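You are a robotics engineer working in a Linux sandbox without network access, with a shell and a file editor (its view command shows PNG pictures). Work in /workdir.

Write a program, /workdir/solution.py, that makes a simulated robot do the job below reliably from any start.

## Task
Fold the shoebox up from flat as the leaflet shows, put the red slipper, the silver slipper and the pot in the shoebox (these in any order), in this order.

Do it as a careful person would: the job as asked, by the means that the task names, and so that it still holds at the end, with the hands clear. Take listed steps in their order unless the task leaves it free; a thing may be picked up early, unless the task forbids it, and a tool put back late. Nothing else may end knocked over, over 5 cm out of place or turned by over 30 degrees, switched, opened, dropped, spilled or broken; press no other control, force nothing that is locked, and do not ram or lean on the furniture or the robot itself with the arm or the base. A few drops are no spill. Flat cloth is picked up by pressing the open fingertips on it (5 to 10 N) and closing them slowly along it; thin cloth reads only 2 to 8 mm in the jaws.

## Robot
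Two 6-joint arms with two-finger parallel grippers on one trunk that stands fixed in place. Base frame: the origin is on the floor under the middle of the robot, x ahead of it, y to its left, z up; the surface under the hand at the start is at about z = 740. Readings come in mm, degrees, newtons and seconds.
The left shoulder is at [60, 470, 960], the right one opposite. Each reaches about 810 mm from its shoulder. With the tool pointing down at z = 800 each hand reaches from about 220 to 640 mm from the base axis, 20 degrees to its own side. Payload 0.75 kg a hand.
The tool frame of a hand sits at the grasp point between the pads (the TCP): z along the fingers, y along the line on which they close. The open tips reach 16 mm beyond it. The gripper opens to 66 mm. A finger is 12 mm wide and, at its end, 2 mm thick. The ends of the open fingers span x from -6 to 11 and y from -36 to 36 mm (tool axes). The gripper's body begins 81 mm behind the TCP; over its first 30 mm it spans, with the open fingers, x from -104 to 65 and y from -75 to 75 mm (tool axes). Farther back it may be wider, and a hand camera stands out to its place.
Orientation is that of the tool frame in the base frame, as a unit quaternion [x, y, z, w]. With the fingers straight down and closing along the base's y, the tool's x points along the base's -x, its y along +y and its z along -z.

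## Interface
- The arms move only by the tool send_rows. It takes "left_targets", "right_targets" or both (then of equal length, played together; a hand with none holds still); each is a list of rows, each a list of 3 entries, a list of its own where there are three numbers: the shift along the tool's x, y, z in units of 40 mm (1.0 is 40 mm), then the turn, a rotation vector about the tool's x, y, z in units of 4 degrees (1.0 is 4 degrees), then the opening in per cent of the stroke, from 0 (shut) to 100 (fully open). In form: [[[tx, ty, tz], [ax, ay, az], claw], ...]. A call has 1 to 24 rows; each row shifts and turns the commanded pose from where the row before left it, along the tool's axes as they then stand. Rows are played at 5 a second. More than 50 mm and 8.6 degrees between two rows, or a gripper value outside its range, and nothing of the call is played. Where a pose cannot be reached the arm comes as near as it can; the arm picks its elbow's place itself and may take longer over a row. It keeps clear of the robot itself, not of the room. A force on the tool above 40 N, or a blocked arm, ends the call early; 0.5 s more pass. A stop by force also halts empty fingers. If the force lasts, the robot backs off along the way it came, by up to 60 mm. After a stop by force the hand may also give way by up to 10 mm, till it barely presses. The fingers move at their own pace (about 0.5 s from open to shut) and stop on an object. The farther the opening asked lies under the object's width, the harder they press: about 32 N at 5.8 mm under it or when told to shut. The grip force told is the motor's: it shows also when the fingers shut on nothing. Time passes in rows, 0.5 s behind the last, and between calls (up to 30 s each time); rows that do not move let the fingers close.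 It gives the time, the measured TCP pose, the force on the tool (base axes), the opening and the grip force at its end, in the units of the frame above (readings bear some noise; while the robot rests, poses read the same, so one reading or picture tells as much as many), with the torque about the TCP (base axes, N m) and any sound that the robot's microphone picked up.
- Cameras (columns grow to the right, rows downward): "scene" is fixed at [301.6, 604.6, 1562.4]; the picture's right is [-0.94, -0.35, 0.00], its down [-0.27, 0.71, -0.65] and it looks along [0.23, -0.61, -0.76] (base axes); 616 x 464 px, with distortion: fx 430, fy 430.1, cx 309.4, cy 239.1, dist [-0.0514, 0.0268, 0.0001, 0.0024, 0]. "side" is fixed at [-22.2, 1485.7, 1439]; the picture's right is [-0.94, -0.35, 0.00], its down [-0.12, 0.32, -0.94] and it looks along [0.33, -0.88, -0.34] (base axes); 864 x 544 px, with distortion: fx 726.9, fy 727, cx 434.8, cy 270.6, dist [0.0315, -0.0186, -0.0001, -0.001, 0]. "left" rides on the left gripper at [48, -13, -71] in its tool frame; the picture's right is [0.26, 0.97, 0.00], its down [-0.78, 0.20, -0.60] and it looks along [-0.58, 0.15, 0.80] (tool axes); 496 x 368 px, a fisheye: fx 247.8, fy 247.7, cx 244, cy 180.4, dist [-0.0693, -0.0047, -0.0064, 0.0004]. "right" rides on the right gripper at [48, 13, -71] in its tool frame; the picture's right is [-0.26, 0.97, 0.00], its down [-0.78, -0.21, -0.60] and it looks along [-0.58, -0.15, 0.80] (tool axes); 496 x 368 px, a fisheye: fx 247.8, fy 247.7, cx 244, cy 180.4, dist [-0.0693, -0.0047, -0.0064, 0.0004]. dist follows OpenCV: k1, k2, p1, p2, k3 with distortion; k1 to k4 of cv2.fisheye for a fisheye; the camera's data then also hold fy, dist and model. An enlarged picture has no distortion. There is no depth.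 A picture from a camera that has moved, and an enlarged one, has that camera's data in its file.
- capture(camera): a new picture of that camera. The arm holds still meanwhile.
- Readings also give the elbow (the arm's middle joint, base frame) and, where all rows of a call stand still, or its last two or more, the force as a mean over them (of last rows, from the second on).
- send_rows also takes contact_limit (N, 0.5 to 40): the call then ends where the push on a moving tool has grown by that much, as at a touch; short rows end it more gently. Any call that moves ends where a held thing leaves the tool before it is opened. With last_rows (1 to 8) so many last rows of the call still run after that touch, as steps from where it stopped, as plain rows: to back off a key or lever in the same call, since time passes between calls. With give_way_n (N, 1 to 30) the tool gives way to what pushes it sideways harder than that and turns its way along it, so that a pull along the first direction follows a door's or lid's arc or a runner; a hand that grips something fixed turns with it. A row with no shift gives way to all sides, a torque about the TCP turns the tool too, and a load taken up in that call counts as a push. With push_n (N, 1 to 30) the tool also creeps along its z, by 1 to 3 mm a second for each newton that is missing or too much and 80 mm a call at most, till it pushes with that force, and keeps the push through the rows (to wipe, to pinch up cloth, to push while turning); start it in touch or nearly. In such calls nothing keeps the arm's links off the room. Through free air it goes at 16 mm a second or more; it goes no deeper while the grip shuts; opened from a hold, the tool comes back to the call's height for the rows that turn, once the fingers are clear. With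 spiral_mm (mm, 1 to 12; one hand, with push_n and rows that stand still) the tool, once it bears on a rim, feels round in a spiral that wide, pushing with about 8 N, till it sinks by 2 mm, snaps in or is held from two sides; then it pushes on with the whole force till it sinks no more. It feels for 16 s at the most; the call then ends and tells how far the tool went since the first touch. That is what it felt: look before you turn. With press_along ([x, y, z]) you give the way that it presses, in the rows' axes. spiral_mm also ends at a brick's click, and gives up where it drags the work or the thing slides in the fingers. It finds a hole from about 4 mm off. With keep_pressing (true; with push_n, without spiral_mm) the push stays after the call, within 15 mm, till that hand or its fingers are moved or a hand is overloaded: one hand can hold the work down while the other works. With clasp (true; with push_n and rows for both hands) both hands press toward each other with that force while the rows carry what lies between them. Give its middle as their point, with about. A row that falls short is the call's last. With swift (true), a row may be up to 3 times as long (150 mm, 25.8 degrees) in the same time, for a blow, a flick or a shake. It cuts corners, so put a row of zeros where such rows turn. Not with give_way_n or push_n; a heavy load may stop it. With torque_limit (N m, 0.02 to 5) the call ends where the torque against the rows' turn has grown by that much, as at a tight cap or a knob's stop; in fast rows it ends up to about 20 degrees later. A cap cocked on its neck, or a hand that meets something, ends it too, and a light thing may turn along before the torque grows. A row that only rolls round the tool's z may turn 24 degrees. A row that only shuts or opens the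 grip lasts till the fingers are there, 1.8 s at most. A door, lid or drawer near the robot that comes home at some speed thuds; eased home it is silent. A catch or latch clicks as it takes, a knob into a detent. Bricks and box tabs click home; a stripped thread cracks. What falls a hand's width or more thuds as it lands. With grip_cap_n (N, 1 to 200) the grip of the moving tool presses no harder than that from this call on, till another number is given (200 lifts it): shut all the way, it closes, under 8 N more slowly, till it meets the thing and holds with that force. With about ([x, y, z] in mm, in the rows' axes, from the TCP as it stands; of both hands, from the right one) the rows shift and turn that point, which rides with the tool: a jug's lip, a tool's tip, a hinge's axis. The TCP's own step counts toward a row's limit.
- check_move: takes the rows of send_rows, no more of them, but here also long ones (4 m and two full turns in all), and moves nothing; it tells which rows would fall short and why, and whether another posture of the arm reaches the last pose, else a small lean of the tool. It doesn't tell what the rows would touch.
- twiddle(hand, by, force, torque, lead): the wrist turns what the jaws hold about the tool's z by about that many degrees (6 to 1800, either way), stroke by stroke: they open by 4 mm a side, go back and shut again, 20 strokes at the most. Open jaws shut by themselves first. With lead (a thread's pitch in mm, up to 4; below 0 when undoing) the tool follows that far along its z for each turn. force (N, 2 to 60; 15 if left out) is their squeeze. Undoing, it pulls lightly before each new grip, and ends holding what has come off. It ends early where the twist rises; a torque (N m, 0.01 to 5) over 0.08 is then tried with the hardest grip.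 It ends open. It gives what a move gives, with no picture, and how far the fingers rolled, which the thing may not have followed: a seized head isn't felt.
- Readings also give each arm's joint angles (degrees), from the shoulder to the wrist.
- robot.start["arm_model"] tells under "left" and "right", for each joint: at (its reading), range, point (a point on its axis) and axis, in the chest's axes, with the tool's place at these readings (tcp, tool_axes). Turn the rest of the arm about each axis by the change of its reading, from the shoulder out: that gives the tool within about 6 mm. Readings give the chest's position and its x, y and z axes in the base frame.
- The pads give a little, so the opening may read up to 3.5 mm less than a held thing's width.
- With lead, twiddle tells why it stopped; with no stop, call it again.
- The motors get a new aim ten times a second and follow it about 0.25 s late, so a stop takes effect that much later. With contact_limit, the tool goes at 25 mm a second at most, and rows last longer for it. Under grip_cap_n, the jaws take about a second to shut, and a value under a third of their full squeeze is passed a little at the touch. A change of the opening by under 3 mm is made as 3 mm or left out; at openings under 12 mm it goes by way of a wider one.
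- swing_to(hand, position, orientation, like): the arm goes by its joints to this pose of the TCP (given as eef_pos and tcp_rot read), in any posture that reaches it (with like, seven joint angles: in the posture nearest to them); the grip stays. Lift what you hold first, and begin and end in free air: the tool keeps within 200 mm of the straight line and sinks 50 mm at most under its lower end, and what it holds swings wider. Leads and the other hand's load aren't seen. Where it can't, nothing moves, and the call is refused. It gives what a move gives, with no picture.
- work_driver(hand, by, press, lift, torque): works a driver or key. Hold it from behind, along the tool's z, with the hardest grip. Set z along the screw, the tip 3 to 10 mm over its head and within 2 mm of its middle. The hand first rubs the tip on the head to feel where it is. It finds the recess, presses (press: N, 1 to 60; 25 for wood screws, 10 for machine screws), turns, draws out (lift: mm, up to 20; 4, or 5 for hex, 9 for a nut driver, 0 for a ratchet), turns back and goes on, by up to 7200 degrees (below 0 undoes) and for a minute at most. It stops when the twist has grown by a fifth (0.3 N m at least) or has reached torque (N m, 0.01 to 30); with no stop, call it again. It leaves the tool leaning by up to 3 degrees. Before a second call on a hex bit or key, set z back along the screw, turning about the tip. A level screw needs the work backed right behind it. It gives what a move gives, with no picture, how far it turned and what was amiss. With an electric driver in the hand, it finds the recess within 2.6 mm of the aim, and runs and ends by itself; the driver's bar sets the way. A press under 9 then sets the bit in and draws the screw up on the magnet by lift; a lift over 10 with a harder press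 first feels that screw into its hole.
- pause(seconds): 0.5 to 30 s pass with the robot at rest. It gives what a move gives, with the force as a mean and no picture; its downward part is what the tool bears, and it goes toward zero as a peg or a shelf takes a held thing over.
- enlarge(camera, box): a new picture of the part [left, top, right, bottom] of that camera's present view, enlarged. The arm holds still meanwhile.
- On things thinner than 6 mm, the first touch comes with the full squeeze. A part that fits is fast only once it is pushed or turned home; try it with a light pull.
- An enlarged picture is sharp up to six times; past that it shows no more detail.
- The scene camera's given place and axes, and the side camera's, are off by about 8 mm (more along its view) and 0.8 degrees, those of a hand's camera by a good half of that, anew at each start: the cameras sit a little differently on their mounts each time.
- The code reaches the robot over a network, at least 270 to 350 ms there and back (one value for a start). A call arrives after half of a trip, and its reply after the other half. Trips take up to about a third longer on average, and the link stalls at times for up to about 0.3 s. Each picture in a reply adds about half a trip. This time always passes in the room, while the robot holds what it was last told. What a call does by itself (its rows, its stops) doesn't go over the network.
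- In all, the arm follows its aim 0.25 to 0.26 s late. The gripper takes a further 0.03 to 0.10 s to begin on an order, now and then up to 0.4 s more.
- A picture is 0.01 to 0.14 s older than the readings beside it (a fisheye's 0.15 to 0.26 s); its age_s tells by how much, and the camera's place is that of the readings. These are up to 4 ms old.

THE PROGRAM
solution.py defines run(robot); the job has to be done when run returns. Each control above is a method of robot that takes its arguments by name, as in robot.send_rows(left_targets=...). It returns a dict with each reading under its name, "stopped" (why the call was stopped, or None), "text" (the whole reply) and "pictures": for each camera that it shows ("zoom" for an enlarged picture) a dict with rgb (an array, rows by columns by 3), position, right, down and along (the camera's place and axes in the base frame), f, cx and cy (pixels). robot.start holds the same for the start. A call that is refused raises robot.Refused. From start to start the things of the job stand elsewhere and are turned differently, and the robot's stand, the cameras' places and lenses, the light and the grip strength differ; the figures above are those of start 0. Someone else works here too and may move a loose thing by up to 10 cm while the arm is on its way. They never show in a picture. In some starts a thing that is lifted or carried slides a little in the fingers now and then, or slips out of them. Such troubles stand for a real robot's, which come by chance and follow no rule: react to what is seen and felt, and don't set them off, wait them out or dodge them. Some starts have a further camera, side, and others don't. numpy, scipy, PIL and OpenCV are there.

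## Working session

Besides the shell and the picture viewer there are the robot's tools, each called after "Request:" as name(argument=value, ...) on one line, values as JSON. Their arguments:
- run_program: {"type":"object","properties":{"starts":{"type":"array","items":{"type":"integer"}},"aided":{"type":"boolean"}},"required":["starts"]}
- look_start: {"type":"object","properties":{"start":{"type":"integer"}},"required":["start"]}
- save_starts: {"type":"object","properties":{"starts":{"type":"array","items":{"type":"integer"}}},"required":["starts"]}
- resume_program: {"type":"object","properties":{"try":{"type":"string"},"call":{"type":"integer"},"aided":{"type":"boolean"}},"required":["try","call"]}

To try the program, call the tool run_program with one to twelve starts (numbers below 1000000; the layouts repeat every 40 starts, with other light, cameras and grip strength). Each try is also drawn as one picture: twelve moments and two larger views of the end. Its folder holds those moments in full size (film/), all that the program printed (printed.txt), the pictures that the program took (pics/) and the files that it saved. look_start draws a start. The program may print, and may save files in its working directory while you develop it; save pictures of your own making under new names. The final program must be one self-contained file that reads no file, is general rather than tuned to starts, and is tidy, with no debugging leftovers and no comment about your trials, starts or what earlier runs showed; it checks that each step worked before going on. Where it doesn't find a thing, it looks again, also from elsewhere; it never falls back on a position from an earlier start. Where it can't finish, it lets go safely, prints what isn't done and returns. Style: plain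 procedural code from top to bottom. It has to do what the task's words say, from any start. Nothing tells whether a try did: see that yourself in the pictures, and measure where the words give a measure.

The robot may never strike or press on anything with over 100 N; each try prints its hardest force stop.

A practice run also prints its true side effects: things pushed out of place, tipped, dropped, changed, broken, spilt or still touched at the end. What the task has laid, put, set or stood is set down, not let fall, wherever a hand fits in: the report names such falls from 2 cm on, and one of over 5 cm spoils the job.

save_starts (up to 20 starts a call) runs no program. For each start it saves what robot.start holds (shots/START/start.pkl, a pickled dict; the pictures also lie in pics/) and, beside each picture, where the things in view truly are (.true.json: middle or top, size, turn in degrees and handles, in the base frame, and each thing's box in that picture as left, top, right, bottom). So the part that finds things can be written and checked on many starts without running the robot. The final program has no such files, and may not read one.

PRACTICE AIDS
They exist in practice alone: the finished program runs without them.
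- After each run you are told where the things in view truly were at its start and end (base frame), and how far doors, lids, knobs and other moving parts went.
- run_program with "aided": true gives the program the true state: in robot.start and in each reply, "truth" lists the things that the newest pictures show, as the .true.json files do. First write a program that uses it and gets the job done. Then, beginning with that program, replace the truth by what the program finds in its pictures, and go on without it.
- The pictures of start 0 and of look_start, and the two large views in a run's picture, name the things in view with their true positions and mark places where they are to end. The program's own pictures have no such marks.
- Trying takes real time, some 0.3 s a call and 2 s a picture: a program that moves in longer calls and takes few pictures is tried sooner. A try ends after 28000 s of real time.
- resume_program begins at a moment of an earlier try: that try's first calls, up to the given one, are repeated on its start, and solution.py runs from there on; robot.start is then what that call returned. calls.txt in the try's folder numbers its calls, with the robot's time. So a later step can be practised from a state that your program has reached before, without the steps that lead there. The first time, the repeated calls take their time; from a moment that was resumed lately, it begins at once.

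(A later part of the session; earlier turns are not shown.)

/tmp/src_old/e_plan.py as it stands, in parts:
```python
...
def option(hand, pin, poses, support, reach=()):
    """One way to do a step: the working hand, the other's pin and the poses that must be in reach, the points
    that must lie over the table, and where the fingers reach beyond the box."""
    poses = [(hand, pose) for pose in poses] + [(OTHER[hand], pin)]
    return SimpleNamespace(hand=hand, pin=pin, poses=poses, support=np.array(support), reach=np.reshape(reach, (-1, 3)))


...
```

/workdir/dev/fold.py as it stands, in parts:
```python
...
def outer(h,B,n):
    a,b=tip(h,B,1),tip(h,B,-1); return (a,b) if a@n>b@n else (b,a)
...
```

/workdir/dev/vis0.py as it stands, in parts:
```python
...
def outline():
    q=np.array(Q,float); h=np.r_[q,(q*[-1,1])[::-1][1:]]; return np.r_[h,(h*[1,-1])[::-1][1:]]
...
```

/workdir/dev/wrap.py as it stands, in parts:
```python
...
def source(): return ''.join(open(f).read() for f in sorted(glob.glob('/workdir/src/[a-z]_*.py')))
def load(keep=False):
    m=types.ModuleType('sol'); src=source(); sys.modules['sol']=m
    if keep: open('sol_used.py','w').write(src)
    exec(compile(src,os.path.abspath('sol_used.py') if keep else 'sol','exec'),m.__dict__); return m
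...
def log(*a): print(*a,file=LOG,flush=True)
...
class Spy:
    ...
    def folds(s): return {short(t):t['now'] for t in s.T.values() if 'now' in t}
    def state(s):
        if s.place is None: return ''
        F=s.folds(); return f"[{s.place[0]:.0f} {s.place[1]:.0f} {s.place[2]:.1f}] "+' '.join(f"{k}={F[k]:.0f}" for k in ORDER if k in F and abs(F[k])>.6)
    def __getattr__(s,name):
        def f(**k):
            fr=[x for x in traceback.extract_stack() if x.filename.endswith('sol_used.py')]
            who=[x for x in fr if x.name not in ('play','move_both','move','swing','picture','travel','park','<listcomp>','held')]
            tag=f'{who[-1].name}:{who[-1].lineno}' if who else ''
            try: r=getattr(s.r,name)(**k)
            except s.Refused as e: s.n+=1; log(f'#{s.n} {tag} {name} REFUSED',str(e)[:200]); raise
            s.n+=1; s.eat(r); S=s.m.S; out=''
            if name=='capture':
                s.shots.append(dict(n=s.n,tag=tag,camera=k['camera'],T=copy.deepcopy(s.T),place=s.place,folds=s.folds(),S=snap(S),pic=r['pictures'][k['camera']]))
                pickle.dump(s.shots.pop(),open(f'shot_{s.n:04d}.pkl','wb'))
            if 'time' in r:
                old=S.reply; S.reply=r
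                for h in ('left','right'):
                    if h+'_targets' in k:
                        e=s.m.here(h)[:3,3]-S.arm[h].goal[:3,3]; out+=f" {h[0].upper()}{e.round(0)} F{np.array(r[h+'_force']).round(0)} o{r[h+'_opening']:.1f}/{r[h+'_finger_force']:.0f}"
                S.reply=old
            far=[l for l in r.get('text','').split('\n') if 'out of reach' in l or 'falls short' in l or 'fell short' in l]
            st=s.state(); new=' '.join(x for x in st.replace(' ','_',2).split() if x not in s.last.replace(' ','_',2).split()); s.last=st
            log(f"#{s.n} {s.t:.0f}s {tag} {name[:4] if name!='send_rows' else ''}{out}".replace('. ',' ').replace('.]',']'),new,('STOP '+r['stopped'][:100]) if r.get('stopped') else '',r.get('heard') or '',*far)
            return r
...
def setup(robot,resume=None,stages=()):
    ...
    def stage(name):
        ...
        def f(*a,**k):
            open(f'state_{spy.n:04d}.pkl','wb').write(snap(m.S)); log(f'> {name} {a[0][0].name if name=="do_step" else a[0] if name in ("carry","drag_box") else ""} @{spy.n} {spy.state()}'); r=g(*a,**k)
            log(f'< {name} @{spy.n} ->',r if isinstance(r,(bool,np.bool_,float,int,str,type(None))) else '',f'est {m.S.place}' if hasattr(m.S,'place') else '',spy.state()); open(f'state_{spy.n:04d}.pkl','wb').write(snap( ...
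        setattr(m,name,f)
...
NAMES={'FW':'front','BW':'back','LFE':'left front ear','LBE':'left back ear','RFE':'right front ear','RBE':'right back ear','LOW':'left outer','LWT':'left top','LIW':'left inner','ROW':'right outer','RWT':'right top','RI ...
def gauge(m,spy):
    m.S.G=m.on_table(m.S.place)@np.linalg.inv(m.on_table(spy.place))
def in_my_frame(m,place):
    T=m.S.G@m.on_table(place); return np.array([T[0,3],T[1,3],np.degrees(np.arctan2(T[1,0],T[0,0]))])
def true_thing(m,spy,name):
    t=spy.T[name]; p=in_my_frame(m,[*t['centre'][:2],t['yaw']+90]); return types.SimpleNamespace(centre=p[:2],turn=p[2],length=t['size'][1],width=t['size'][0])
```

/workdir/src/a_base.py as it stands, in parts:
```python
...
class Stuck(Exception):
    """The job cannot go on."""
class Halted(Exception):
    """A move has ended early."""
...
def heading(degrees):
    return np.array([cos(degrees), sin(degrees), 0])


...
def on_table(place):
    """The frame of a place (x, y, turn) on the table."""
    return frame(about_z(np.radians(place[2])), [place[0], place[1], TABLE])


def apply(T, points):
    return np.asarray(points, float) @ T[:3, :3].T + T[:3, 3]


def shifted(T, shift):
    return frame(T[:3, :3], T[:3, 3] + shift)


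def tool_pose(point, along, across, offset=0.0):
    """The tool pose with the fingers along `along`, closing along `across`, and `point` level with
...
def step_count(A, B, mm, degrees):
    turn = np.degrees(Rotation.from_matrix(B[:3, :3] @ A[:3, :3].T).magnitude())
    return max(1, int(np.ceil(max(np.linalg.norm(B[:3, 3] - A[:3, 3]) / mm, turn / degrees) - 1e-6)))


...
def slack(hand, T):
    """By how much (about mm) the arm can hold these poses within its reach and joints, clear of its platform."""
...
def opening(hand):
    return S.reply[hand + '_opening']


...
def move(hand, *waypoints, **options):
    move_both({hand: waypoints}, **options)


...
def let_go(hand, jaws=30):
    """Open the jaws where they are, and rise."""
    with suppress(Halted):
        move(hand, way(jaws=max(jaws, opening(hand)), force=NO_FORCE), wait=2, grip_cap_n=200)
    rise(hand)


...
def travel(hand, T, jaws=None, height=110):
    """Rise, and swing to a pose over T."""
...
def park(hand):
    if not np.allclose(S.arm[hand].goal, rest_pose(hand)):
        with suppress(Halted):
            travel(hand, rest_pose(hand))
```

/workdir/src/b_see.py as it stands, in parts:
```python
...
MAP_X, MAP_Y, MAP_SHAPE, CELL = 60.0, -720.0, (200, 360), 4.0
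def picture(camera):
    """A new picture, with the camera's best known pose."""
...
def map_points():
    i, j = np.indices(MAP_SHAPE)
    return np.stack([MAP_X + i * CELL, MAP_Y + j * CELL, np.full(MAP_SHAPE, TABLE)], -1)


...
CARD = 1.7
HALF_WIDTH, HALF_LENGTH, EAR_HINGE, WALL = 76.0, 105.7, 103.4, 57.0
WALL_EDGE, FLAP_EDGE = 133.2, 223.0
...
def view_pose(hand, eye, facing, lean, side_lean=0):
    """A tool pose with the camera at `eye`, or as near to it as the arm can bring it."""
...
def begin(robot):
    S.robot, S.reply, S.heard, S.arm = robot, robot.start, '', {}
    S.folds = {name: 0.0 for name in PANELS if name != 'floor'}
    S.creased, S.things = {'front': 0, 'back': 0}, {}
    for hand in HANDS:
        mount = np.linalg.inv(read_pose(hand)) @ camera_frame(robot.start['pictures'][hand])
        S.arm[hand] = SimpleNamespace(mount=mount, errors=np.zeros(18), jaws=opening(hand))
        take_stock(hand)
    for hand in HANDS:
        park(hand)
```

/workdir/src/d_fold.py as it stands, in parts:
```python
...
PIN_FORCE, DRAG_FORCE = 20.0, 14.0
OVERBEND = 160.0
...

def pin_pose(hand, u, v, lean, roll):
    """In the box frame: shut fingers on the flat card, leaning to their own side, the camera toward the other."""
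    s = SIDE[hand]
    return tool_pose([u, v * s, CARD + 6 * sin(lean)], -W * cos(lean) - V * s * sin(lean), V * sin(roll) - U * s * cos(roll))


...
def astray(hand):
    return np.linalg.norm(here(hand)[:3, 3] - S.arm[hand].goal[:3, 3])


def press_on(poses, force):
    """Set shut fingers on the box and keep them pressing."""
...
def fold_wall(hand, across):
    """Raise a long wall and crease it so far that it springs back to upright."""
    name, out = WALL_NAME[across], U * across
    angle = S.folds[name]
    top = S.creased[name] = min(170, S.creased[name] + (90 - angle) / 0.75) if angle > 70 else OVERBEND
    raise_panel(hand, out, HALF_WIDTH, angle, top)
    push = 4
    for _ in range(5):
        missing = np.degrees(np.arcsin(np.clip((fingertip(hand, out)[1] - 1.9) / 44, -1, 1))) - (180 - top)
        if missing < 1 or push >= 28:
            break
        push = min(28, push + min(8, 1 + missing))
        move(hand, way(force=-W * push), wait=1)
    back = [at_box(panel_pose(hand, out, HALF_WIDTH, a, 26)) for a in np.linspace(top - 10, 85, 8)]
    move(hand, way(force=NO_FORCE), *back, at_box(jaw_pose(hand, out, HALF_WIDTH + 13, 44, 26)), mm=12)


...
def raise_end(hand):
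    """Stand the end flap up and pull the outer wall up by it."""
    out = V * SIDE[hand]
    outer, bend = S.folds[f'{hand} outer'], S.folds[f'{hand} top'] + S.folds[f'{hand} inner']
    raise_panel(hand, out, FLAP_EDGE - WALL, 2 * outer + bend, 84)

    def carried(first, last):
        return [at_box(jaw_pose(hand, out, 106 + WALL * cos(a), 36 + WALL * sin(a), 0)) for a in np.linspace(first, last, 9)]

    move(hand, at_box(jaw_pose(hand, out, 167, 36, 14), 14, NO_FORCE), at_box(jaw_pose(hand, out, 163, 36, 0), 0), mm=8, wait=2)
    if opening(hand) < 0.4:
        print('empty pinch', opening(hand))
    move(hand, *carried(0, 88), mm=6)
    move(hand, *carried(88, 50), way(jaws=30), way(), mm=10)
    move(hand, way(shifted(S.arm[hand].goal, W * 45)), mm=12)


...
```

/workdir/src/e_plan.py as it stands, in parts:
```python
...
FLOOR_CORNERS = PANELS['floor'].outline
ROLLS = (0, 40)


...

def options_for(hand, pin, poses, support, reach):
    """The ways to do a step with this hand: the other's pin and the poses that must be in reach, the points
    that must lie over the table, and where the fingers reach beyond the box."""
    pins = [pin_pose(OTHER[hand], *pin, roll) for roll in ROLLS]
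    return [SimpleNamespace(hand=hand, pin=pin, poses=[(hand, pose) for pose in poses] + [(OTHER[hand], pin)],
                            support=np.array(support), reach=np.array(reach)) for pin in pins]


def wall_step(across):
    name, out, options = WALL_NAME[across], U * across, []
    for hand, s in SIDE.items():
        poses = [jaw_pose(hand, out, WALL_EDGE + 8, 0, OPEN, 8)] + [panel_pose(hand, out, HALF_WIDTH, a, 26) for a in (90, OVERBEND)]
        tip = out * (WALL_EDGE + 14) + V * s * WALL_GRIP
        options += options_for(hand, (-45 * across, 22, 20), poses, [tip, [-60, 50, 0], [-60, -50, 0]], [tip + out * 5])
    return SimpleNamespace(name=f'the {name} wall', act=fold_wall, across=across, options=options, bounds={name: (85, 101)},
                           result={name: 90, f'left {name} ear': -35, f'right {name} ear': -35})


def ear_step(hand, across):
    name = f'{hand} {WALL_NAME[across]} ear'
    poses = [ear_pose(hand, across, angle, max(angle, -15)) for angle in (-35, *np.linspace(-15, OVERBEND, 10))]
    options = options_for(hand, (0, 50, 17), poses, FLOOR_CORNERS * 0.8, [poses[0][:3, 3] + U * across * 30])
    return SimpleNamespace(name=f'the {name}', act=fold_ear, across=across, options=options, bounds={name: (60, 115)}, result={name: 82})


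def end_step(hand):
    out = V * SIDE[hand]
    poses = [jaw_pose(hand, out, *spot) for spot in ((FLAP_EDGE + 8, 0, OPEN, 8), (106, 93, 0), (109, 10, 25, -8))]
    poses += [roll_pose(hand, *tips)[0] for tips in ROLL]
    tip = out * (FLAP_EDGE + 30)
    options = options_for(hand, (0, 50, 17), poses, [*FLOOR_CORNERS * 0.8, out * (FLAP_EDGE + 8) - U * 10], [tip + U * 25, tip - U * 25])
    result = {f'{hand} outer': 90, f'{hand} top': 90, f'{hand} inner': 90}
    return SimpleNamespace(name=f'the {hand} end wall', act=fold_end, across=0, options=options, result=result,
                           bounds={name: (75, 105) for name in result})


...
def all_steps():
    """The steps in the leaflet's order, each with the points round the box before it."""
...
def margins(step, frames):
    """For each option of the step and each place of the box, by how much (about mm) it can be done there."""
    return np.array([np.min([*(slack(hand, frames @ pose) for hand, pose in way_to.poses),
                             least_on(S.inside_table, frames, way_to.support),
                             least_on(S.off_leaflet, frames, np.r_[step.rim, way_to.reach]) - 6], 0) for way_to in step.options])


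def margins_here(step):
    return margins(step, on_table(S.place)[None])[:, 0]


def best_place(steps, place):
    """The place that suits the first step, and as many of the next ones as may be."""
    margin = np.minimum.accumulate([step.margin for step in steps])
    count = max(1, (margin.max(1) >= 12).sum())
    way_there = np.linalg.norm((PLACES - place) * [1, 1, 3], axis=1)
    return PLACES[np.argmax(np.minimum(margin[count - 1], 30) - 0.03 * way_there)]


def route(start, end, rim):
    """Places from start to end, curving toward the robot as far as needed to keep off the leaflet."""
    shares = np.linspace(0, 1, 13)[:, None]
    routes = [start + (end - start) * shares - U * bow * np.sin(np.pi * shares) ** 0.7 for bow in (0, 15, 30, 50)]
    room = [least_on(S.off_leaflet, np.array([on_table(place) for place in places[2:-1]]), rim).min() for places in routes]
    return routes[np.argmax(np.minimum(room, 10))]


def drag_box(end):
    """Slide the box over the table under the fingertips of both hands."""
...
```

View /workdir/start0/pics/000_scene.png

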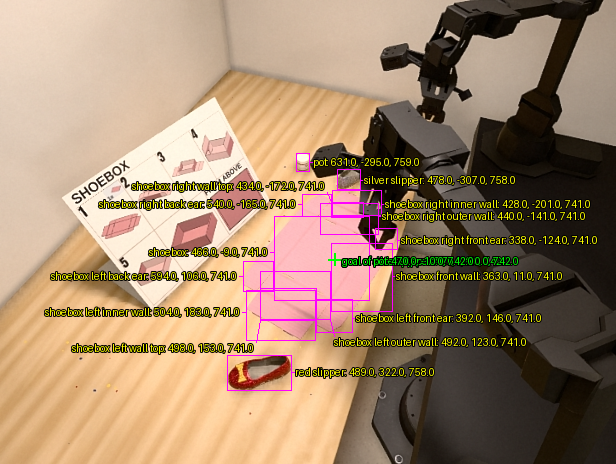

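```bash
cd /workdir; python - <<'EOF'
import re
p='src/e_plan.py'; s=open(p).read()
s=s.replace("ROLLS = (0, 40)\n","")
a=s.index("def options_for"); b=s.index("def wall_step")
s=s[:a]+'''def option(hand, pin, poses, support, reach):
    """A way to do a step with this hand: the other's pin and the poses that must be in reach, the points
    that must lie over the table, and where the fingers reach beyond the box."""
    pin = pin_pose(OTHER[hand], *pin)
    return SimpleNamespace(hand=hand, pin=pin, poses=[(hand, pose) for pose in poses] + [(OTHER[hand], pin)],
                           support=np.array(support), reach=np.array(reach))


'''+s[b:]
s=s.replace("options += options_for(hand, (-45 * across, 22, 20), poses, [tip, [-60, 50, 0], [-60, -50, 0]], [tip + out * 5])","options.append(option(hand, (-45 * across, 22, 20), poses, [tip, [-60, 50, 0], [-60, -50, 0]], [tip + out * 5]))")
s=s.replace("options = options_for(hand, (0, 50, 17), poses, FLOOR_CORNERS * 0.8, [poses[0][:3, 3] + U * across * 30])","options = [option(hand, (0, 50, 17), poses, FLOOR_CORNERS * 0.8, [poses[0][:3, 3] + U * across * 30])]")
s=s.replace("options = options_for(hand, (0, 50, 17), poses, [*FLOOR_CORNERS * 0.8, out * (FLAP_EDGE + 8) - U * 10], [tip + U * 25, tip - U * 25])","options = [option(hand, (0, 50, 17), poses, [*FLOOR_CORNERS * 0.8, out * (FLAP_EDGE + 8) - U * 10], [tip + U * 25, tip - U * 25])]")
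s=s.replace("for roll in ROLLS]","for roll in (0, 90)]")
open(p,'w').write(s)
p='src/d_fold.py'; s=open(p).read()
s=s.replace("def pin_pose(hand, u, v, lean, roll):","def pin_pose(hand, u, v, lean, roll=0):")
s=s.replace("""    if opening(hand) < 0.4:
        print('empty pinch', opening(hand))
""","")
s=s.replace("top = S.creased[name] = min(170, S.creased[name] + (90 - angle) / 0.75) if angle > 70 else OVERBEND","top = S.creased[name] = min(170, S.creased[name] + (90 - angle) / 0.75 * (angle > 70))")
open(p,'w').write(s)
p='src/b_see.py'; s=open(p).read()
s=s.replace("S.creased, S.things = {'front': 0, 'back': 0}, {}","S.creased, S.things = {'front': OVERBEND, 'back': OVERBEND}, {}")
open(p,'w').write(s)
EOF
cat > src/c_look.py <<'EOF'
# ---------------------------------------------------------------- looking at the box and the things

def picture_of_box(hand):
    s = SIDE[hand]
    vantage = view_pose(hand, apply(on_table(S.place), [0, 140 * s, 280]), S.place[2] + 75 * s, 20)
    if step_count(S.arm[hand].goal, vantage, 20, 10) > 1:
        travel(hand, vantage, OPEN)
    return picture(hand)


def look_at_box(hand, expected=None):
    view = picture_of_box(hand)


def look_down(spot):
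    """A picture from above a spot on the table, taken by the hand on that side."""
    hand = 'left' if spot[1] > 0 else 'right'
    poses = [view_pose(hand, np.r_[spot, TABLE + 250], facing * SIDE[hand], 15) for facing in (0, 45, 90)]
    park(OTHER[hand])
    travel(hand, min(poses, key=lambda T: np.linalg.norm(apply(T, S.arm[hand].mount[:3, 3])[:2] - spot) // 10), OPEN)
    return picture(hand)


def spot_things(view):
    pass


def find_thing(name):
    pass


EOF
cat > src/f_pack.py <<'EOF'
# ---------------------------------------------------------------- moving the things

GRIP_FORCE, GRIP_HEIGHT, HOVER = 14, 7.0, 75.0
SLIPPERS = ('red slipper', 'silver slipper')
THINGS = SLIPPERS + ('pot',)


def distance_to(thing, points):
    """How far points lie from a thing's outline."""
    axis, half = heading(thing.turn)[:2], (thing.length - thing.width) / 2
    offset = points[..., :2] - thing.centre
    return np.linalg.norm(offset - np.clip(offset @ axis, -half, half)[..., None] * axis, axis=-1) - thing.width / 2


def carry_path(start, end, lean):
    """Tool poses at the table's level between two grips (x, y, turn), the fingers leaning along the thing."""
    return np.array([tool_pose([x, y, TABLE + GRIP_HEIGHT], -W * cos(lean) + heading(turn) * sin(lean), heading(turn + 90))
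                     for x, y, turn in np.linspace(start, end, 12)])


def plan_carry(name, spot, end_turn):
    """The hand, the first and the last grip and the lean with which a thing is best brought to the spot."""
    thing, best = S.things[name], (-np.inf,)
    others = [other for other in S.things.values() if other is not thing]
    for turn in np.arange(0, 360, 20) if name == 'pot' else thing.turn + np.array([0, 180]):
        fingers = thing.centre + np.outer([-42, 42], heading(turn + 90)[:2])
        room = min([distance_to(other, fingers).min() for other in others], default=20)
        for change in [0] if end_turn is None else (end_turn - turn + 90) % 180 - 90 + np.array([0, -180, 180]):
            for lean in (0, -12, 12, -24, 24):
                grips = np.r_[thing.centre, turn], np.r_[spot, turn + change], lean
                path = carry_path(*grips)
                poses = np.array([path[0], path[-1], *(shifted(T, W * HOVER) for T in path)])
                for hand in HANDS:
                    merit = min(slack(hand, poses).min(), 15) + min(room, 15) - 0.25 * abs(lean) - 0.01 * abs(change)
                    if merit > best[0]:
                        best = merit, hand, *grips
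    return best[1:]


def hover_over(name, spot, end_turn):
    """Bring a hand over a thing and see that it is still there. Gives the hand and its path to the spot."""
    hand, start, end, lean = plan_carry(name, spot, end_turn)
    park(OTHER[hand])
    travel(hand, carry_path(start, end, lean)[0], OPEN, HOVER)
    thing = spot_things(picture(hand)).get(name)
    if thing:
        change = np.r_[thing.centre - start[:2], 0 if name == 'pot' else (thing.turn - start[2] + 90) % 180 - 90]
        if abs(change).max() < 20:
            return hand, carry_path(start + change, end, lean)
    raise Halted(f'the {name} is no longer where it was')


def carry(name, spot, end_turn, floor, height):
    """Pick a thing up, carry it at this height and set it down at the spot."""
    hand, path = hover_over(name, spot, end_turn)
    end = shifted(path[-1], W * floor)

    def holding(*waypoints, **options):
        move(hand, *waypoints, persist=0, **options)
        if opening(hand) < 18:
            raise Halted(f'the {name} is not in the jaws')

    try:
        move(hand, way(shifted(path[0], W * 55)), way(path[0]), mm=10)
        if astray(hand) > 8:
            raise Halted(f'the fingers do not get round the {name}')
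        holding(way(jaws=0), wait=2, grip_cap_n=GRIP_FORCE)
        holding(way(shifted(path[0], W * height)), mm=12)
        holding(*(way(shifted(T, W * height)) for T in path[1:]), mm=25, degrees=8)
        holding(way(shifted(end, W * 10)), mm=12)
        holding(way(end, force=-2 * W), mm=4, wait=1)
        S.things[name].centre = np.array(spot)
    except Halted:
        if S.arm[hand].jaws == 0 and opening(hand) > 18:
            with suppress(Halted):
                move(hand, way(shifted(S.arm[hand].goal, W * (end[2, 3] - S.arm[hand].goal[2, 3]))), mm=6, contact_limit=10)
        raise
    finally:
        let_go(hand, min(OPEN, opening(hand) + 12))


def work_area(steps):
    """A map of how far each point lies from where the box and the fingers will go."""
    place, points = S.place, []
    for k, step in enumerate(steps):
        stations = [place]
        if not suits(step, place):
            stations = route(place, best_place(steps[k:], place), step.rim)
        place = stations[-1]
        points += [apply(on_table(station), step.rim) for station in stations]
        points += [apply(on_table(place), way_to.reach) for way_to in step.options]
    cells = (np.concatenate(points)[:, :2] - [MAP_X, MAP_Y]) / CELL
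    area = cv2.fillConvexPoly(np.zeros(MAP_SHAPE, np.uint8), cv2.convexHull(np.int32(cells[:, ::-1].round())), 1)
    return distance_transform_edt(1 - area) * CELL


def set_aside(name, away):
    """Move a thing off the work area, if it lies there."""
    thing, points = find_thing(name), map_points()
    if away[distance_to(thing, points) < 0].min() > 25:
        return
    clear = [distance_to(other, points) - 35 for other in S.things.values() if other is not thing]
    room = np.min([away - 45, S.inside_table - 30, S.off_leaflet - 40, points[..., 0] - 230, *clear], 0) - thing.length / 2
    reach = 530 - np.linalg.norm((points - SHOULDER['left' if thing.centre[1] > 0 else 'right'])[..., :2], axis=-1)
    cost = np.linalg.norm(points[..., :2] - thing.centre, axis=-1) - 20 * np.minimum(0, np.minimum(room, reach))
    carry(name, points.reshape(-1, 3)[cost.argmin(), :2], None, 0, 48)


def in_box_frame(thing):
    return apply(np.linalg.inv(on_table(S.place)), [*thing.centre, TABLE])[:2]


def in_box(thing):
    return (abs(in_box_frame(thing)) < [HALF_WIDTH, HALF_LENGTH]).all()


def packing_order():
    """Each thing's v in the box and its turn there: the slippers side by side, the pot in the end nearest to it."""
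    side = np.sign(in_box_frame(S.things['pot'])[1])
    far, near = sorted(SLIPPERS, key=lambda name: in_box_frame(S.things[name])[1] * side)
    return (far, -50 * side, 0), (near, 16 * side, 0), ('pot', 70 * side, 90)


def put_in(name, v, turn):
    if not in_box(find_thing(name)):
        carry(name, apply(on_table(S.place), [0, v, 0])[:2], S.place[2] + turn, CARD, 70)
        if not in_box(find_thing(name)):
            raise Halted(f'the {name} has not landed in the shoebox')


EOF
cat > src/g_run.py <<'EOF'
# ---------------------------------------------------------------- the job

def attempt(action, *arguments, tries=5):
    """Do an action. Where it halts, let go, take the hands away and begin it anew."""
    for _ in range(tries):
        try:
            return action(*arguments)
        except Halted as halt:
            reason = str(halt)
            for hand in sorted(HANDS, key=lambda hand: S.arm[hand].force[2] < -10):
                let_go(hand, 30 * (S.arm[hand].force[2] > -10))
            for hand in HANDS:
                park(hand)
            S.box_seen = False
    raise Stuck(reason)


def place_box(steps):
    """See to it that the box lies where the first of the steps can be done."""
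    for _ in range(4):
        if not S.box_seen:
            hand = 'left' if S.place[1] > 0 else 'right'
            park(OTHER[hand])
            look_at_box(hand)
        if suits(steps[0], S.place):
            return
        drag_box(best_place(steps, S.place))
        S.box_seen = False
    raise Halted(f'the shoebox does not come within reach for {steps[0].name}')


def is_done(step):
    return all(low <= S.folds[name] <= high for name, (low, high) in step.bounds.items())


def do_step(steps):
    """Do the first of the steps while the other hand holds the box down, and look whether it has worked."""
    step = steps[0]
    place_box(steps)
    way_to = step.options[margins(step, on_table(S.place)[None]).argmax()]
    hand, holder = way_to.hand, OTHER[way_to.hand]
    if S.arm[hand].force.any():
        park(hand)
    press_on({holder: way_to.pin}, PIN_FORCE)
    look_at_box(hand)
    if step_count(S.arm[holder].goal, on_table(S.place) @ way_to.pin, 20, 10) > 1:
        raise Halted('the shoebox has moved')
    for _ in range(2):
        if not is_done(step):
            step.act(hand, step.across)
            look_at_box(hand, step.result)
    if not is_done(step):
        raise Halted(f'{step.name} does not stay folded')


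def run(robot):
    begin(robot)
    to_do = ['folding the shoebox', *(f'putting the {name} in it' for name in THINGS)]
    try:
        map_table(attempt(calibrate))
        steps = all_steps()
        for name in THINGS:
            attempt(find_thing, name)
        for name in THINGS:
            attempt(set_aside, name, work_area(steps))
        for k in range(len(steps) - 1):
            attempt(do_step, steps[k:])
        to_do.remove('folding the shoebox')
        attempt(place_box, steps[-1:])
        for name, v, turn in packing_order():
            attempt(put_in, name, v, turn, tries=8)
            to_do.remove(f'putting the {name} in it')
    except Stuck as trouble:
        print(f'Not done: {", ".join(to_do)} ({trouble}).')
    for hand in HANDS:
        park(hand)
EOF
python - <<'EOF'
p='/workdir/src/e_plan.py'; s=open(p).read()
s=s.replace('''def margins_here(step):
    return margins(step, on_table(S.place)[None])[:, 0]
''','''def suits(step, place):
    return margins(step, on_table(place)[None]).max() >= min(3, step.margin.max() - 10)
''')
open(p,'w').write(s)
p='/workdir/src/b_see.py'; s=open(p).read()
s=s.replace("S.creased, S.things = {'front': OVERBEND, 'back': OVERBEND}, {}","S.creased, S.things, S.box_seen = {'front': OVERBEND, 'back': OVERBEND}, {}, True")
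open(p,'w').write(s)
p='/workdir/dev/wrap.py'; s=open(p).read()
s=s.replace("'<listcomp>','held')","'<listcomp>','holding','rise')")
s=s.replace("""a[0] if name in ("carry","drag_box") else ""} @{spy.n} {spy.state()}'); r=g(*a,**k)
""","""a[0] if name in ("carry","drag_box","put_in","set_aside") else ""} @{spy.n} {spy.state()}')
            try: r=g(*a,**k)
            except m.Halted as e: log(f'< {name} @{spy.n} HALTED {str(e)[:100]}',spy.state()); raise
""")
open(p,'w').write(s)
EOF
cat > dev/aid.py <<'EOF'
import wrap, numpy as np
from wrap import log
def truthy(m,spy,box=True,things=True,pics=False):
    S=m.S; mt,lb=m.map_table,m.look_at_box
    def map_table(v): mt(v); wrap.gauge(m,spy)
    def sync():
        S.place=wrap.in_my_frame(m,spy.place); S.folds.update({wrap.NAMES[k]:v for k,v in spy.folds().items()}); S.box_seen=True
    def look(hand,*a,**k):
        if pics: m.picture_of_box(hand)
        m.picture('scene')
        sync()
    def find(name,*a,**k):
        m.picture('scene')
        if pics and name in spy.T: m.look_down(wrap.true_thing(m,spy,name).centre)
        if name not in spy.T: m.look_down(np.array([500,-300.]))
        S.things[name]=wrap.true_thing(m,spy,name); return S.things[name]
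    def spot(view):
        return {n:wrap.true_thing(m,spy,n) for n in m.THINGS if n in spy.T}
    m.map_table=map_table; m.sync=sync
    if box: m.look_at_box=look
    if things: m.find_thing=find; m.spot_things=spot
EOF
cat > solution.py <<'EOF'
import sys; sys.path.insert(0,'/workdir/dev')
import wrap, aid
def run(robot):
    m,spy=wrap.setup(robot,stages=('calibrate','set_aside','drag_box','do_step','put_in'))
    aid.truthy(m,spy,pics=True)
    m.run(spy)
EOF
python -c "
import sys; sys.path.insert(0,'dev'); import wrap; m=wrap.load(); open('/tmp/all.py','w').write(wrap.source())"; python -m pyflakes /tmp/all.py 2>&1 | head
```

```text
python3.13: No module named pyflakes
```

Request:
run_program(starts=[39,2,13,24], aided=true)

```text
start 39: the program ran to its end; ended at 828 s after 432 calls; force stops 0; side effects: none; picture: runs/038_start39/film.png
truly, at the start (base frame, mm): shoebox middle [411.0, -17.0, 741.0], turned -91.0 degrees; red slipper middle [403.0, 336.0, 758.0], turned -56.0 degrees; shoebox inside top [415.0, -17.0, 742.0], turned -91.0 degrees; silver slipper middle [327.0, -298.0, 758.0], turned 14.0 degrees; pot middle [534.0, -286.0, 759.0], turned -86.0 degrees; shoebox left front ear middle [311.0, 123.0, 741.0], turned to 0.0 degrees (shut 90.0, open 0.0); shoebox right front ear middle [305.0, -152.0, 741.0], turned to 0.0 degrees (shut 90.0, open 0.0); shoebox right outer wall middle [408.0, -152.0, 741.0], turned to 0.0 degrees (shut 90.0, open 0.0); shoebox right wall top middle [407.0, -182.0, 741.0], turned to 0.0 degrees (shut 90.0, open 0.0); shoebox front wall middle [307.0, -15.0, 741.0], turned to 0.0 degrees (shut 90.0, open 0.0); shoebox right inner wall middle [407.0, -213.0, 741.0], turned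 to 0.0 degrees (shut 90.0, open 0.0); shoebox left outer wall middle [414.0, 117.0, 741.0], turned to 0.0 degrees (shut 90.0, open 0.0); shoebox left wall top middle [415.0, 148.0, 741.0], turned to 0.0 degrees (shut 90.0, open 0.0); shoebox left inner wall middle [416.0, 178.0, 741.0], turned to 0.0 degrees (shut 90.0, open 0.0); shoebox right back ear middle [511.0, -157.0, 741.0], turned to 0.0 degrees (shut 90.0, open 0.0); shoebox left back ear middle [517.0, 118.0, 741.0], turned to 0.0 degrees (shut 90.0, open 0.0)
truly, at the end (base frame, mm): shoebox middle [366.0, -16.0, 741.0], turned -91.0 degrees; red slipper middle [403.0, 336.0, 758.0], turned -56.0 degrees; shoebox inside top [370.0, -16.0, 742.0], turned -91.0 degrees; silver slipper middle [309.0, -364.0, 758.0], turned 13.0 degrees; pot middle [534.0, -286.0, 759.0], turned -86.0 degrees; shoebox right wall top middle [364.0, -158.0, 788.0], turned to 30.1 degrees (shut 90.0, open 0.0); shoebox right inner wall middle [365.0, -132.0, 801.0], turned to 75.5 degrees (shut 90.0, open 0.0); shoebox left inner wall middle [368.0, 180.0, 742.0], turned to -0.1 degrees (shut 90.0, open 0.0); shoebox right outer wall middle [365.0, -140.0, 763.0], turned to 51.1 degrees (shut 90.0, open 0.0); shoebox right front ear middle [320.0, -122.0, 771.0], turned to 84.2 degrees (shut 90.0, open 0.0); shoebox left wall top middle [367.0, 149.0, 741.0], turned to 0.4 degrees (shut 90.0, open 0.0); shoebox right back ear middle [409.0, -123.0, 771.0], turned to 84.2 degrees (shut 90.0, open 0.0); shoebox left outer wall middle [367.0, 119.0, 741.0], turned to 0.4 degrees (shut 90.0, open 0.0); shoebox left front ear middle [322.0, 94.0, 771.0], turned to 79.8 degrees (shut 90.0, open 0.0); shoebox left back ear middle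 [412.0, 94.0, 771.0], turned to 79.1 degrees (shut 90.0, open 0.0); shoebox front wall middle [287.0, -15.0, 769.0], turned to 85.0 degrees (shut 90.0, open 0.0)
truly, parts that move: shoebox left front ear turns from 90 (shut) to 0 (open) degrees: 0 at the start, -71.4 to 126 on the way, 79.8 at the end; shoebox right front ear turns from 90 (shut) to 0 (open) degrees: 0 at the start, -71.4 to 132.4 on the way, 84.2 at the end; shoebox right outer wall turns from 90 (shut) to 0 (open) degrees: 0 at the start, -0.1 to 90.7 on the way, 51.1 at the end; shoebox right wall top turns from 90 (shut) to 0 (open) degrees: 0 at the start, 0 to 54.2 on the way, 30.1 at the end; shoebox front wall turns from 90 (shut) to 0 (open) degrees: 0 at the start, 0 to 161.9 on the way, 85 at the end; shoebox right inner wall turns from 90 (shut) to 0 (open) degrees: 0 at the start, 0 to 126.4 on the way, 75.5 at the end; shoebox left outer wall turns from 90 (shut) to 0 (open) degrees: 0 at the start, -0.1 to 0.4 on the way, 0.4 at the end; shoebox left wall top turns from 90 (shut) to 0 (open) degrees: 0 at the start, 0 to 1.2 on the way, 0.4 at the end
Not done: folding the shoebox, putting the red slipper in it, putting the silver slipper in it, putting the pot in it (the right end wall does not stay folded).

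start 2: the program ran to its end; ended at 903 s after 472 calls; force stops 1, the hardest at 40 N; side effects: none; picture: runs/038_start2/film.png
truly, at the start (base frame, mm): shoebox middle [344.0, 32.0, 741.0], turned -78.0 degrees; red slipper middle [330.0, 326.0, 758.0], turned -38.0 degrees; shoebox inside top [348.0, 33.0, 742.0], turned -78.0 degrees; silver slipper middle [346.0, -309.0, 758.0], turned 130.0 degrees; pot middle [460.0, -290.0, 759.0], turned -90.0 degrees; shoebox right front ear middle [272.0, -124.0, 741.0], turned to 0.0 degrees (shut 90.0, open 0.0); shoebox right wall top middle [379.0, -129.0, 741.0], turned to 0.0 degrees (shut 90.0, open 0.0); shoebox right outer wall middle [372.0, -99.0, 741.0], turned to 0.0 degrees (shut 90.0, open 0.0); shoebox right inner wall middle [385.0, -159.0, 741.0], turned to 0.0 degrees (shut 90.0, open 0.0); shoebox right back ear middle [474.0, -81.0, 741.0], turned to 0.0 degrees (shut 90.0, open 0.0); shoebox front wall middle [242.0, 10.0, 741.0], turned to 0.0 degrees (shut 90.0, open 0.0); shoebox left front ear middle [214.0, 145.0, 741.0], turned to 0.0 degrees (shut 90.0, open 0.0); shoebox left outer wall middle [316.0, 164.0, 741.0], turned to 0.0 degrees (shut 90.0, open 0.0); shoebox back wall middle [446.0, 54.0, 741.0], turned to 0.0 degrees (shut 90.0, open 0.0); shoebox left wall top middle [309.0, 194.0, 741.0], turned to 0.0 degrees (shut 90.0, open 0.0); shoebox left inner wall middle [303.0, 224.0, 741.0], turned to 0.0 degrees (shut 90.0, open 0.0)
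truly, at the end (base frame, mm): shoebox middle [340.0, 6.0, 741.0], turned -93.0 degrees; red slipper middle [328.0, 382.0, 758.0], turned -38.0 degrees; shoebox inside top [344.0, 6.0, 742.0], turned -93.0 degrees; silver slipper middle [345.0, -361.0, 758.0], turned 130.0 degrees; pot middle [460.0, -290.0, 759.0], turned -90.0 degrees; shoebox left inner wall middle [351.0, 201.0, 742.0], turned to -0.1 degrees (shut 90.0, open 0.0); shoebox right wall top middle [332.0, -136.0, 788.0], turned to 29.9 degrees (shut 90.0, open 0.0); shoebox left wall top middle [349.0, 171.0, 741.0], turned to 0.5 degrees (shut 90.0, open 0.0); shoebox right inner wall middle [333.0, -110.0, 800.0], turned to 78.7 degrees (shut 90.0, open 0.0); shoebox right outer wall middle [333.0, -118.0, 763.0], turned to 51.2 degrees (shut 90.0, open 0.0); shoebox left front ear middle [301.0, 117.0, 771.0], turned to 80.6 degrees (shut 90.0, open 0.0); shoebox left outer wall middle [347.0, 140.0, 741.0], turned to 0.4 degrees (shut 90.0, open 0.0); shoebox right back ear middle [378.0, -103.0, 771.0], turned to 84.3 degrees (shut 90.0, open 0.0); shoebox left back ear middle [391.0, 113.0, 771.0], turned to 79.6 degrees (shut 90.0, open 0.0); shoebox right front ear middle [290.0, -98.0, 771.0], turned to 84.3 degrees (shut 90.0, open 0.0); shoebox front wall middle [262.0, 10.0, 769.0], turned to 85.2 degrees (shut 90.0, open 0.0)
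truly, parts that move: shoebox right front ear turns from 90 (shut) to 0 (open) degrees: 0 at the start, -71.6 to 139 on the way, 84.3 at the end; shoebox right wall top turns from 90 (shut) to 0 (open) degrees: 0 at the start, -13.2 to 54 on the way, 29.9 at the end; shoebox right outer wall turns from 90 (shut) to 0 (open) degrees: 0 at the start, -0.1 to 90.6 on the way, 51.2 at the end; shoebox right inner wall turns from 90 (shut) to 0 (open) degrees: 0 at the start, -0.1 to 137.8 on the way, 78.7 at the end; shoebox right back ear turns from 90 (shut) to 0 (open) degrees: 0 at the start, -70.1 to 110.6 on the way, 84.3 at the end; shoebox front wall turns from 90 (shut) to 0 (open) degrees: 0 at the start, 0 to 162.1 on the way, 85.2 at the end; shoebox left front ear turns from 90 (shut) to 0 (open) degrees: 0 at the start, -71.6 to 152.2 on the way, 80.6 at the end; shoebox left outer wall turns from 90 (shut) to 0 (open) degrees: 0 at the start, -0.1 to 0.8 on the way, 0.4 at the end
Not done: folding the shoebox, putting the red slipper in it, putting the silver slipper in it, putting the pot in it (the right end wall does not stay folded).

start 13: the program ran to its end; ended at 907 s after 484 calls; force stops 2, the hardest at 40 N; side effects: none; picture: runs/038_start13/film.png
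truly, at the start (base frame, mm): shoebox middle [333.0, -46.0, 741.0], turned -56.0 degrees; red slipper middle [356.0, 263.0, 758.0], turned 53.0 degrees; shoebox inside top [336.0, -44.0, 742.0], turned -56.0 degrees; silver slipper middle [329.0, -360.0, 758.0], turned 19.0 degrees; pot middle [484.0, -341.0, 759.0], turned -74.0 degrees; shoebox back wall middle [420.0, 12.0, 741.0], turned to 0.0 degrees (shut 90.0, open 0.0); shoebox left back ear middle [341.0, 126.0, 741.0], turned to 0.0 degrees (shut 90.0, open 0.0); shoebox left outer wall middle [258.0, 65.0, 741.0], turned to 0.0 degrees (shut 90.0, open 0.0); shoebox left wall top middle [240.0, 91.0, 741.0], turned to 0.0 degrees (shut 90.0, open 0.0); shoebox left inner wall middle [223.0, 116.0, 741.0], turned to 0.0 degrees (shut 90.0, open 0.0); shoebox front wall middle [246.0, -105.0, 741.0], turned to 0.0 degrees (shut 90.0, open 0.0); shoebox left front ear middle [170.0, 10.0, 741.0], turned to 0.0 degrees (shut 90.0, open 0.0); shoebox right back ear middle [496.0, -103.0, 741.0], turned to 0.0 degrees (shut 90.0, open 0.0); shoebox right inner wall middle [443.0, -208.0, 741.0], turned to 0.0 degrees (shut 90.0, open 0.0); shoebox right front ear middle [325.0, -218.0, 741.0], turned to 0.0 degrees (shut 90.0, open 0.0); shoebox right outer wall middle [408.0, -158.0, 741.0], turned to 0.0 degrees (shut 90.0, open 0.0)
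truly, at the end (base frame, mm): shoebox middle [355.0, -10.0, 741.0], turned -86.0 degrees; red slipper middle [390.0, 339.0, 758.0], turned 51.0 degrees; shoebox inside top [359.0, -9.0, 742.0], turned -86.0 degrees; silver slipper middle [330.0, -395.0, 758.0], turned 19.0 degrees; pot middle [484.0, -341.0, 759.0], turned -74.0 degrees; shoebox right wall top middle [366.0, -151.0, 788.0], turned to 30.1 degrees (shut 90.0, open 0.0); shoebox left inner wall middle [341.0, 186.0, 742.0], turned to -0.1 degrees (shut 90.0, open 0.0); shoebox right inner wall middle [364.0, -126.0, 801.0], turned to 75.7 degrees (shut 90.0, open 0.0); shoebox left wall top middle [343.0, 155.0, 742.0], turned to 0.3 degrees (shut 90.0, open 0.0); shoebox right outer wall middle [365.0, -133.0, 763.0], turned to 51.2 degrees (shut 90.0, open 0.0); shoebox right front ear middle [319.0, -119.0, 771.0], turned to 84.4 degrees (shut 90.0, open 0.0); shoebox right back ear middle [407.0, -113.0, 771.0], turned to 84.4 degrees (shut 90.0, open 0.0); shoebox left outer wall middle [346.0, 125.0, 741.0], turned to 0.6 degrees (shut 90.0, open 0.0); shoebox left back ear middle [392.0, 103.0, 771.0], turned to 79.5 degrees (shut 90.0, open 0.0); shoebox left front ear middle [303.0, 97.0, 771.0], turned to 79.5 degrees (shut 90.0, open 0.0); shoebox front wall middle [277.0, -15.0, 770.0], turned to 85.3 degrees (shut 90.0, open 0.0)
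truly, parts that move: shoebox back wall turns from 90 (shut) to 0 (open) degrees: 0 at the start, 0 to 162.4 on the way, 85.3 at the end; shoebox left back ear turns from 90 (shut) to 0 (open) degrees: 0 at the start, -71.7 to 111.8 on the way, 79.5 at the end; shoebox left outer wall turns from 90 (shut) to 0 (open) degrees: 0 at the start, -0.1 to 0.9 on the way, 0.6 at the end; shoebox left wall top turns from 90 (shut) to 0 (open) degrees: 0 at the start, 0 to 0.7 on the way, 0.3 at the end; shoebox left inner wall turns from 90 (shut) to 0 (open) degrees: 0 at the start, -0.1 to 0 on the way, -0.1 at the end; shoebox front wall turns from 90 (shut) to 0 (open) degrees: 0 at the start, 0 to 161.2 on the way, 85.3 at the end; shoebox left front ear turns from 90 (shut) to 0 (open) degrees: 0 at the start, -68.4 to 131.8 on the way, 79.5 at the end; shoebox right back ear turns from 90 (shut) to 0 (open) degrees: 0 at the start, -71.7 to 90.2 on the way, 84.4 at the end
Not done: folding the shoebox, putting the red slipper in it, putting the silver slipper in it, putting the pot in it (the right end wall does not stay folded).

start 24: the program ran to its end; ended at 717 s after 387 calls; force stops 3, the hardest at 40 N; side effects: none; picture: runs/038_start24/film.png
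truly, at the start (base frame, mm): shoebox middle [475.0, -89.0, 741.0], turned -89.0 degrees; red slipper middle [352.0, 223.0, 758.0], turned 113.0 degrees; shoebox inside top [479.0, -89.0, 742.0], turned -89.0 degrees; silver slipper middle [405.0, -381.0, 758.0], turned 101.0 degrees; pot middle [562.0, -386.0, 759.0], turned -104.0 degrees; shoebox left front ear middle [369.0, 46.0, 741.0], turned to 0.0 degrees (shut 90.0, open 0.0); shoebox front wall middle [371.0, -92.0, 741.0], turned to 0.0 degrees (shut 90.0, open 0.0); shoebox left outer wall middle [472.0, 45.0, 741.0], turned to 0.0 degrees (shut 90.0, open 0.0); shoebox left wall top middle [472.0, 76.0, 741.0], turned to 0.0 degrees (shut 90.0, open 0.0); shoebox left inner wall middle [471.0, 106.0, 741.0], turned to 0.0 degrees (shut 90.0, open 0.0); shoebox right inner wall middle [479.0, -285.0, 741.0], turned to 0.0 degrees (shut 90.0, open 0.0); shoebox right front ear middle [375.0, -229.0, 741.0], turned to 0.0 degrees (shut 90.0, open 0.0); shoebox right wall top middle [478.0, -255.0, 741.0], turned to 0.0 degrees (shut 90.0, open 0.0); shoebox right outer wall middle [478.0, -224.0, 741.0], turned to 0.0 degrees (shut 90.0, open 0.0); shoebox right back ear middle [581.0, -225.0, 741.0], turned to 0.0 degrees (shut 90.0, open 0.0); shoebox left back ear middle [575.0, 50.0, 741.0], turned to 0.0 degrees (shut 90.0, open 0.0)
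truly, at the end (base frame, mm): shoebox middle [372.0, 0.0, 741.0], turned -87.0 degrees; red slipper middle [404.0, 341.0, 758.0], turned 114.0 degrees; shoebox inside top [376.0, 0.0, 742.0], turned -87.0 degrees; silver slipper middle [405.0, -381.0, 758.0], turned 101.0 degrees; pot middle [562.0, -386.0, 759.0], turned -104.0 degrees; shoebox left inner wall middle [362.0, 195.0, 742.0], turned to -0.1 degrees (shut 90.0, open 0.0); shoebox right wall top middle [379.0, -142.0, 788.0], turned to 29.4 degrees (shut 90.0, open 0.0); shoebox left wall top middle [364.0, 165.0, 741.0], turned to 0.3 degrees (shut 90.0, open 0.0); shoebox right inner wall middle [378.0, -117.0, 802.0], turned to 74.7 degrees (shut 90.0, open 0.0); shoebox right outer wall middle [378.0, -124.0, 763.0], turned to 51.2 degrees (shut 90.0, open 0.0); shoebox right front ear middle [332.0, -110.0, 771.0], turned to 83.5 degrees (shut 90.0, open 0.0); shoebox left front ear middle [321.0, 107.0, 771.0], turned to 78.9 degrees (shut 90.0, open 0.0); shoebox left outer wall middle [365.0, 134.0, 741.0], turned to 0.3 degrees (shut 90.0, open 0.0); shoebox left back ear middle [412.0, 112.0, 771.0], turned to 78.1 degrees (shut 90.0, open 0.0); shoebox right back ear middle [422.0, -105.0, 771.0], turned to 83.5 degrees (shut 90.0, open 0.0); shoebox front wall middle [293.0, -4.0, 769.0], turned to 84.1 degrees (shut 90.0, open 0.0)
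truly, parts that move: shoebox left front ear turns from 90 (shut) to 0 (open) degrees: 0 at the start, -71.6 to 104.7 on the way, 78.9 at the end; shoebox front wall turns from 90 (shut) to 0 (open) degrees: 0 at the start, 0 to 162.1 on the way, 84.1 at the end; shoebox left outer wall turns from 90 (shut) to 0 (open) degrees: 0 at the start, -0.1 to 0.8 on the way, 0.3 at the end; shoebox left wall top turns from 90 (shut) to 0 (open) degrees: 0 at the start, 0 to 1.3 on the way, 0.3 at the end; shoebox left inner wall turns from 90 (shut) to 0 (open) degrees: 0 at the start, -0.1 to 0 on the way, -0.1 at the end; shoebox right inner wall turns from 90 (shut) to 0 (open) degrees: 0 at the start, -0.1 to 126 on the way, 74.7 at the end; shoebox right front ear turns from 90 (shut) to 0 (open) degrees: 0 at the start, -71.6 to 125.1 on the way, 83.5 at the end; shoebox right wall top turns from 90 (shut) to 0 (open) degrees: 0 at the start, 0 to 54.1 on the way, 29.4 at the end
Not done: folding the shoebox, putting the red slipper in it, putting the silver slipper in it, putting the pot in it (the right end wall does not stay folded).
```

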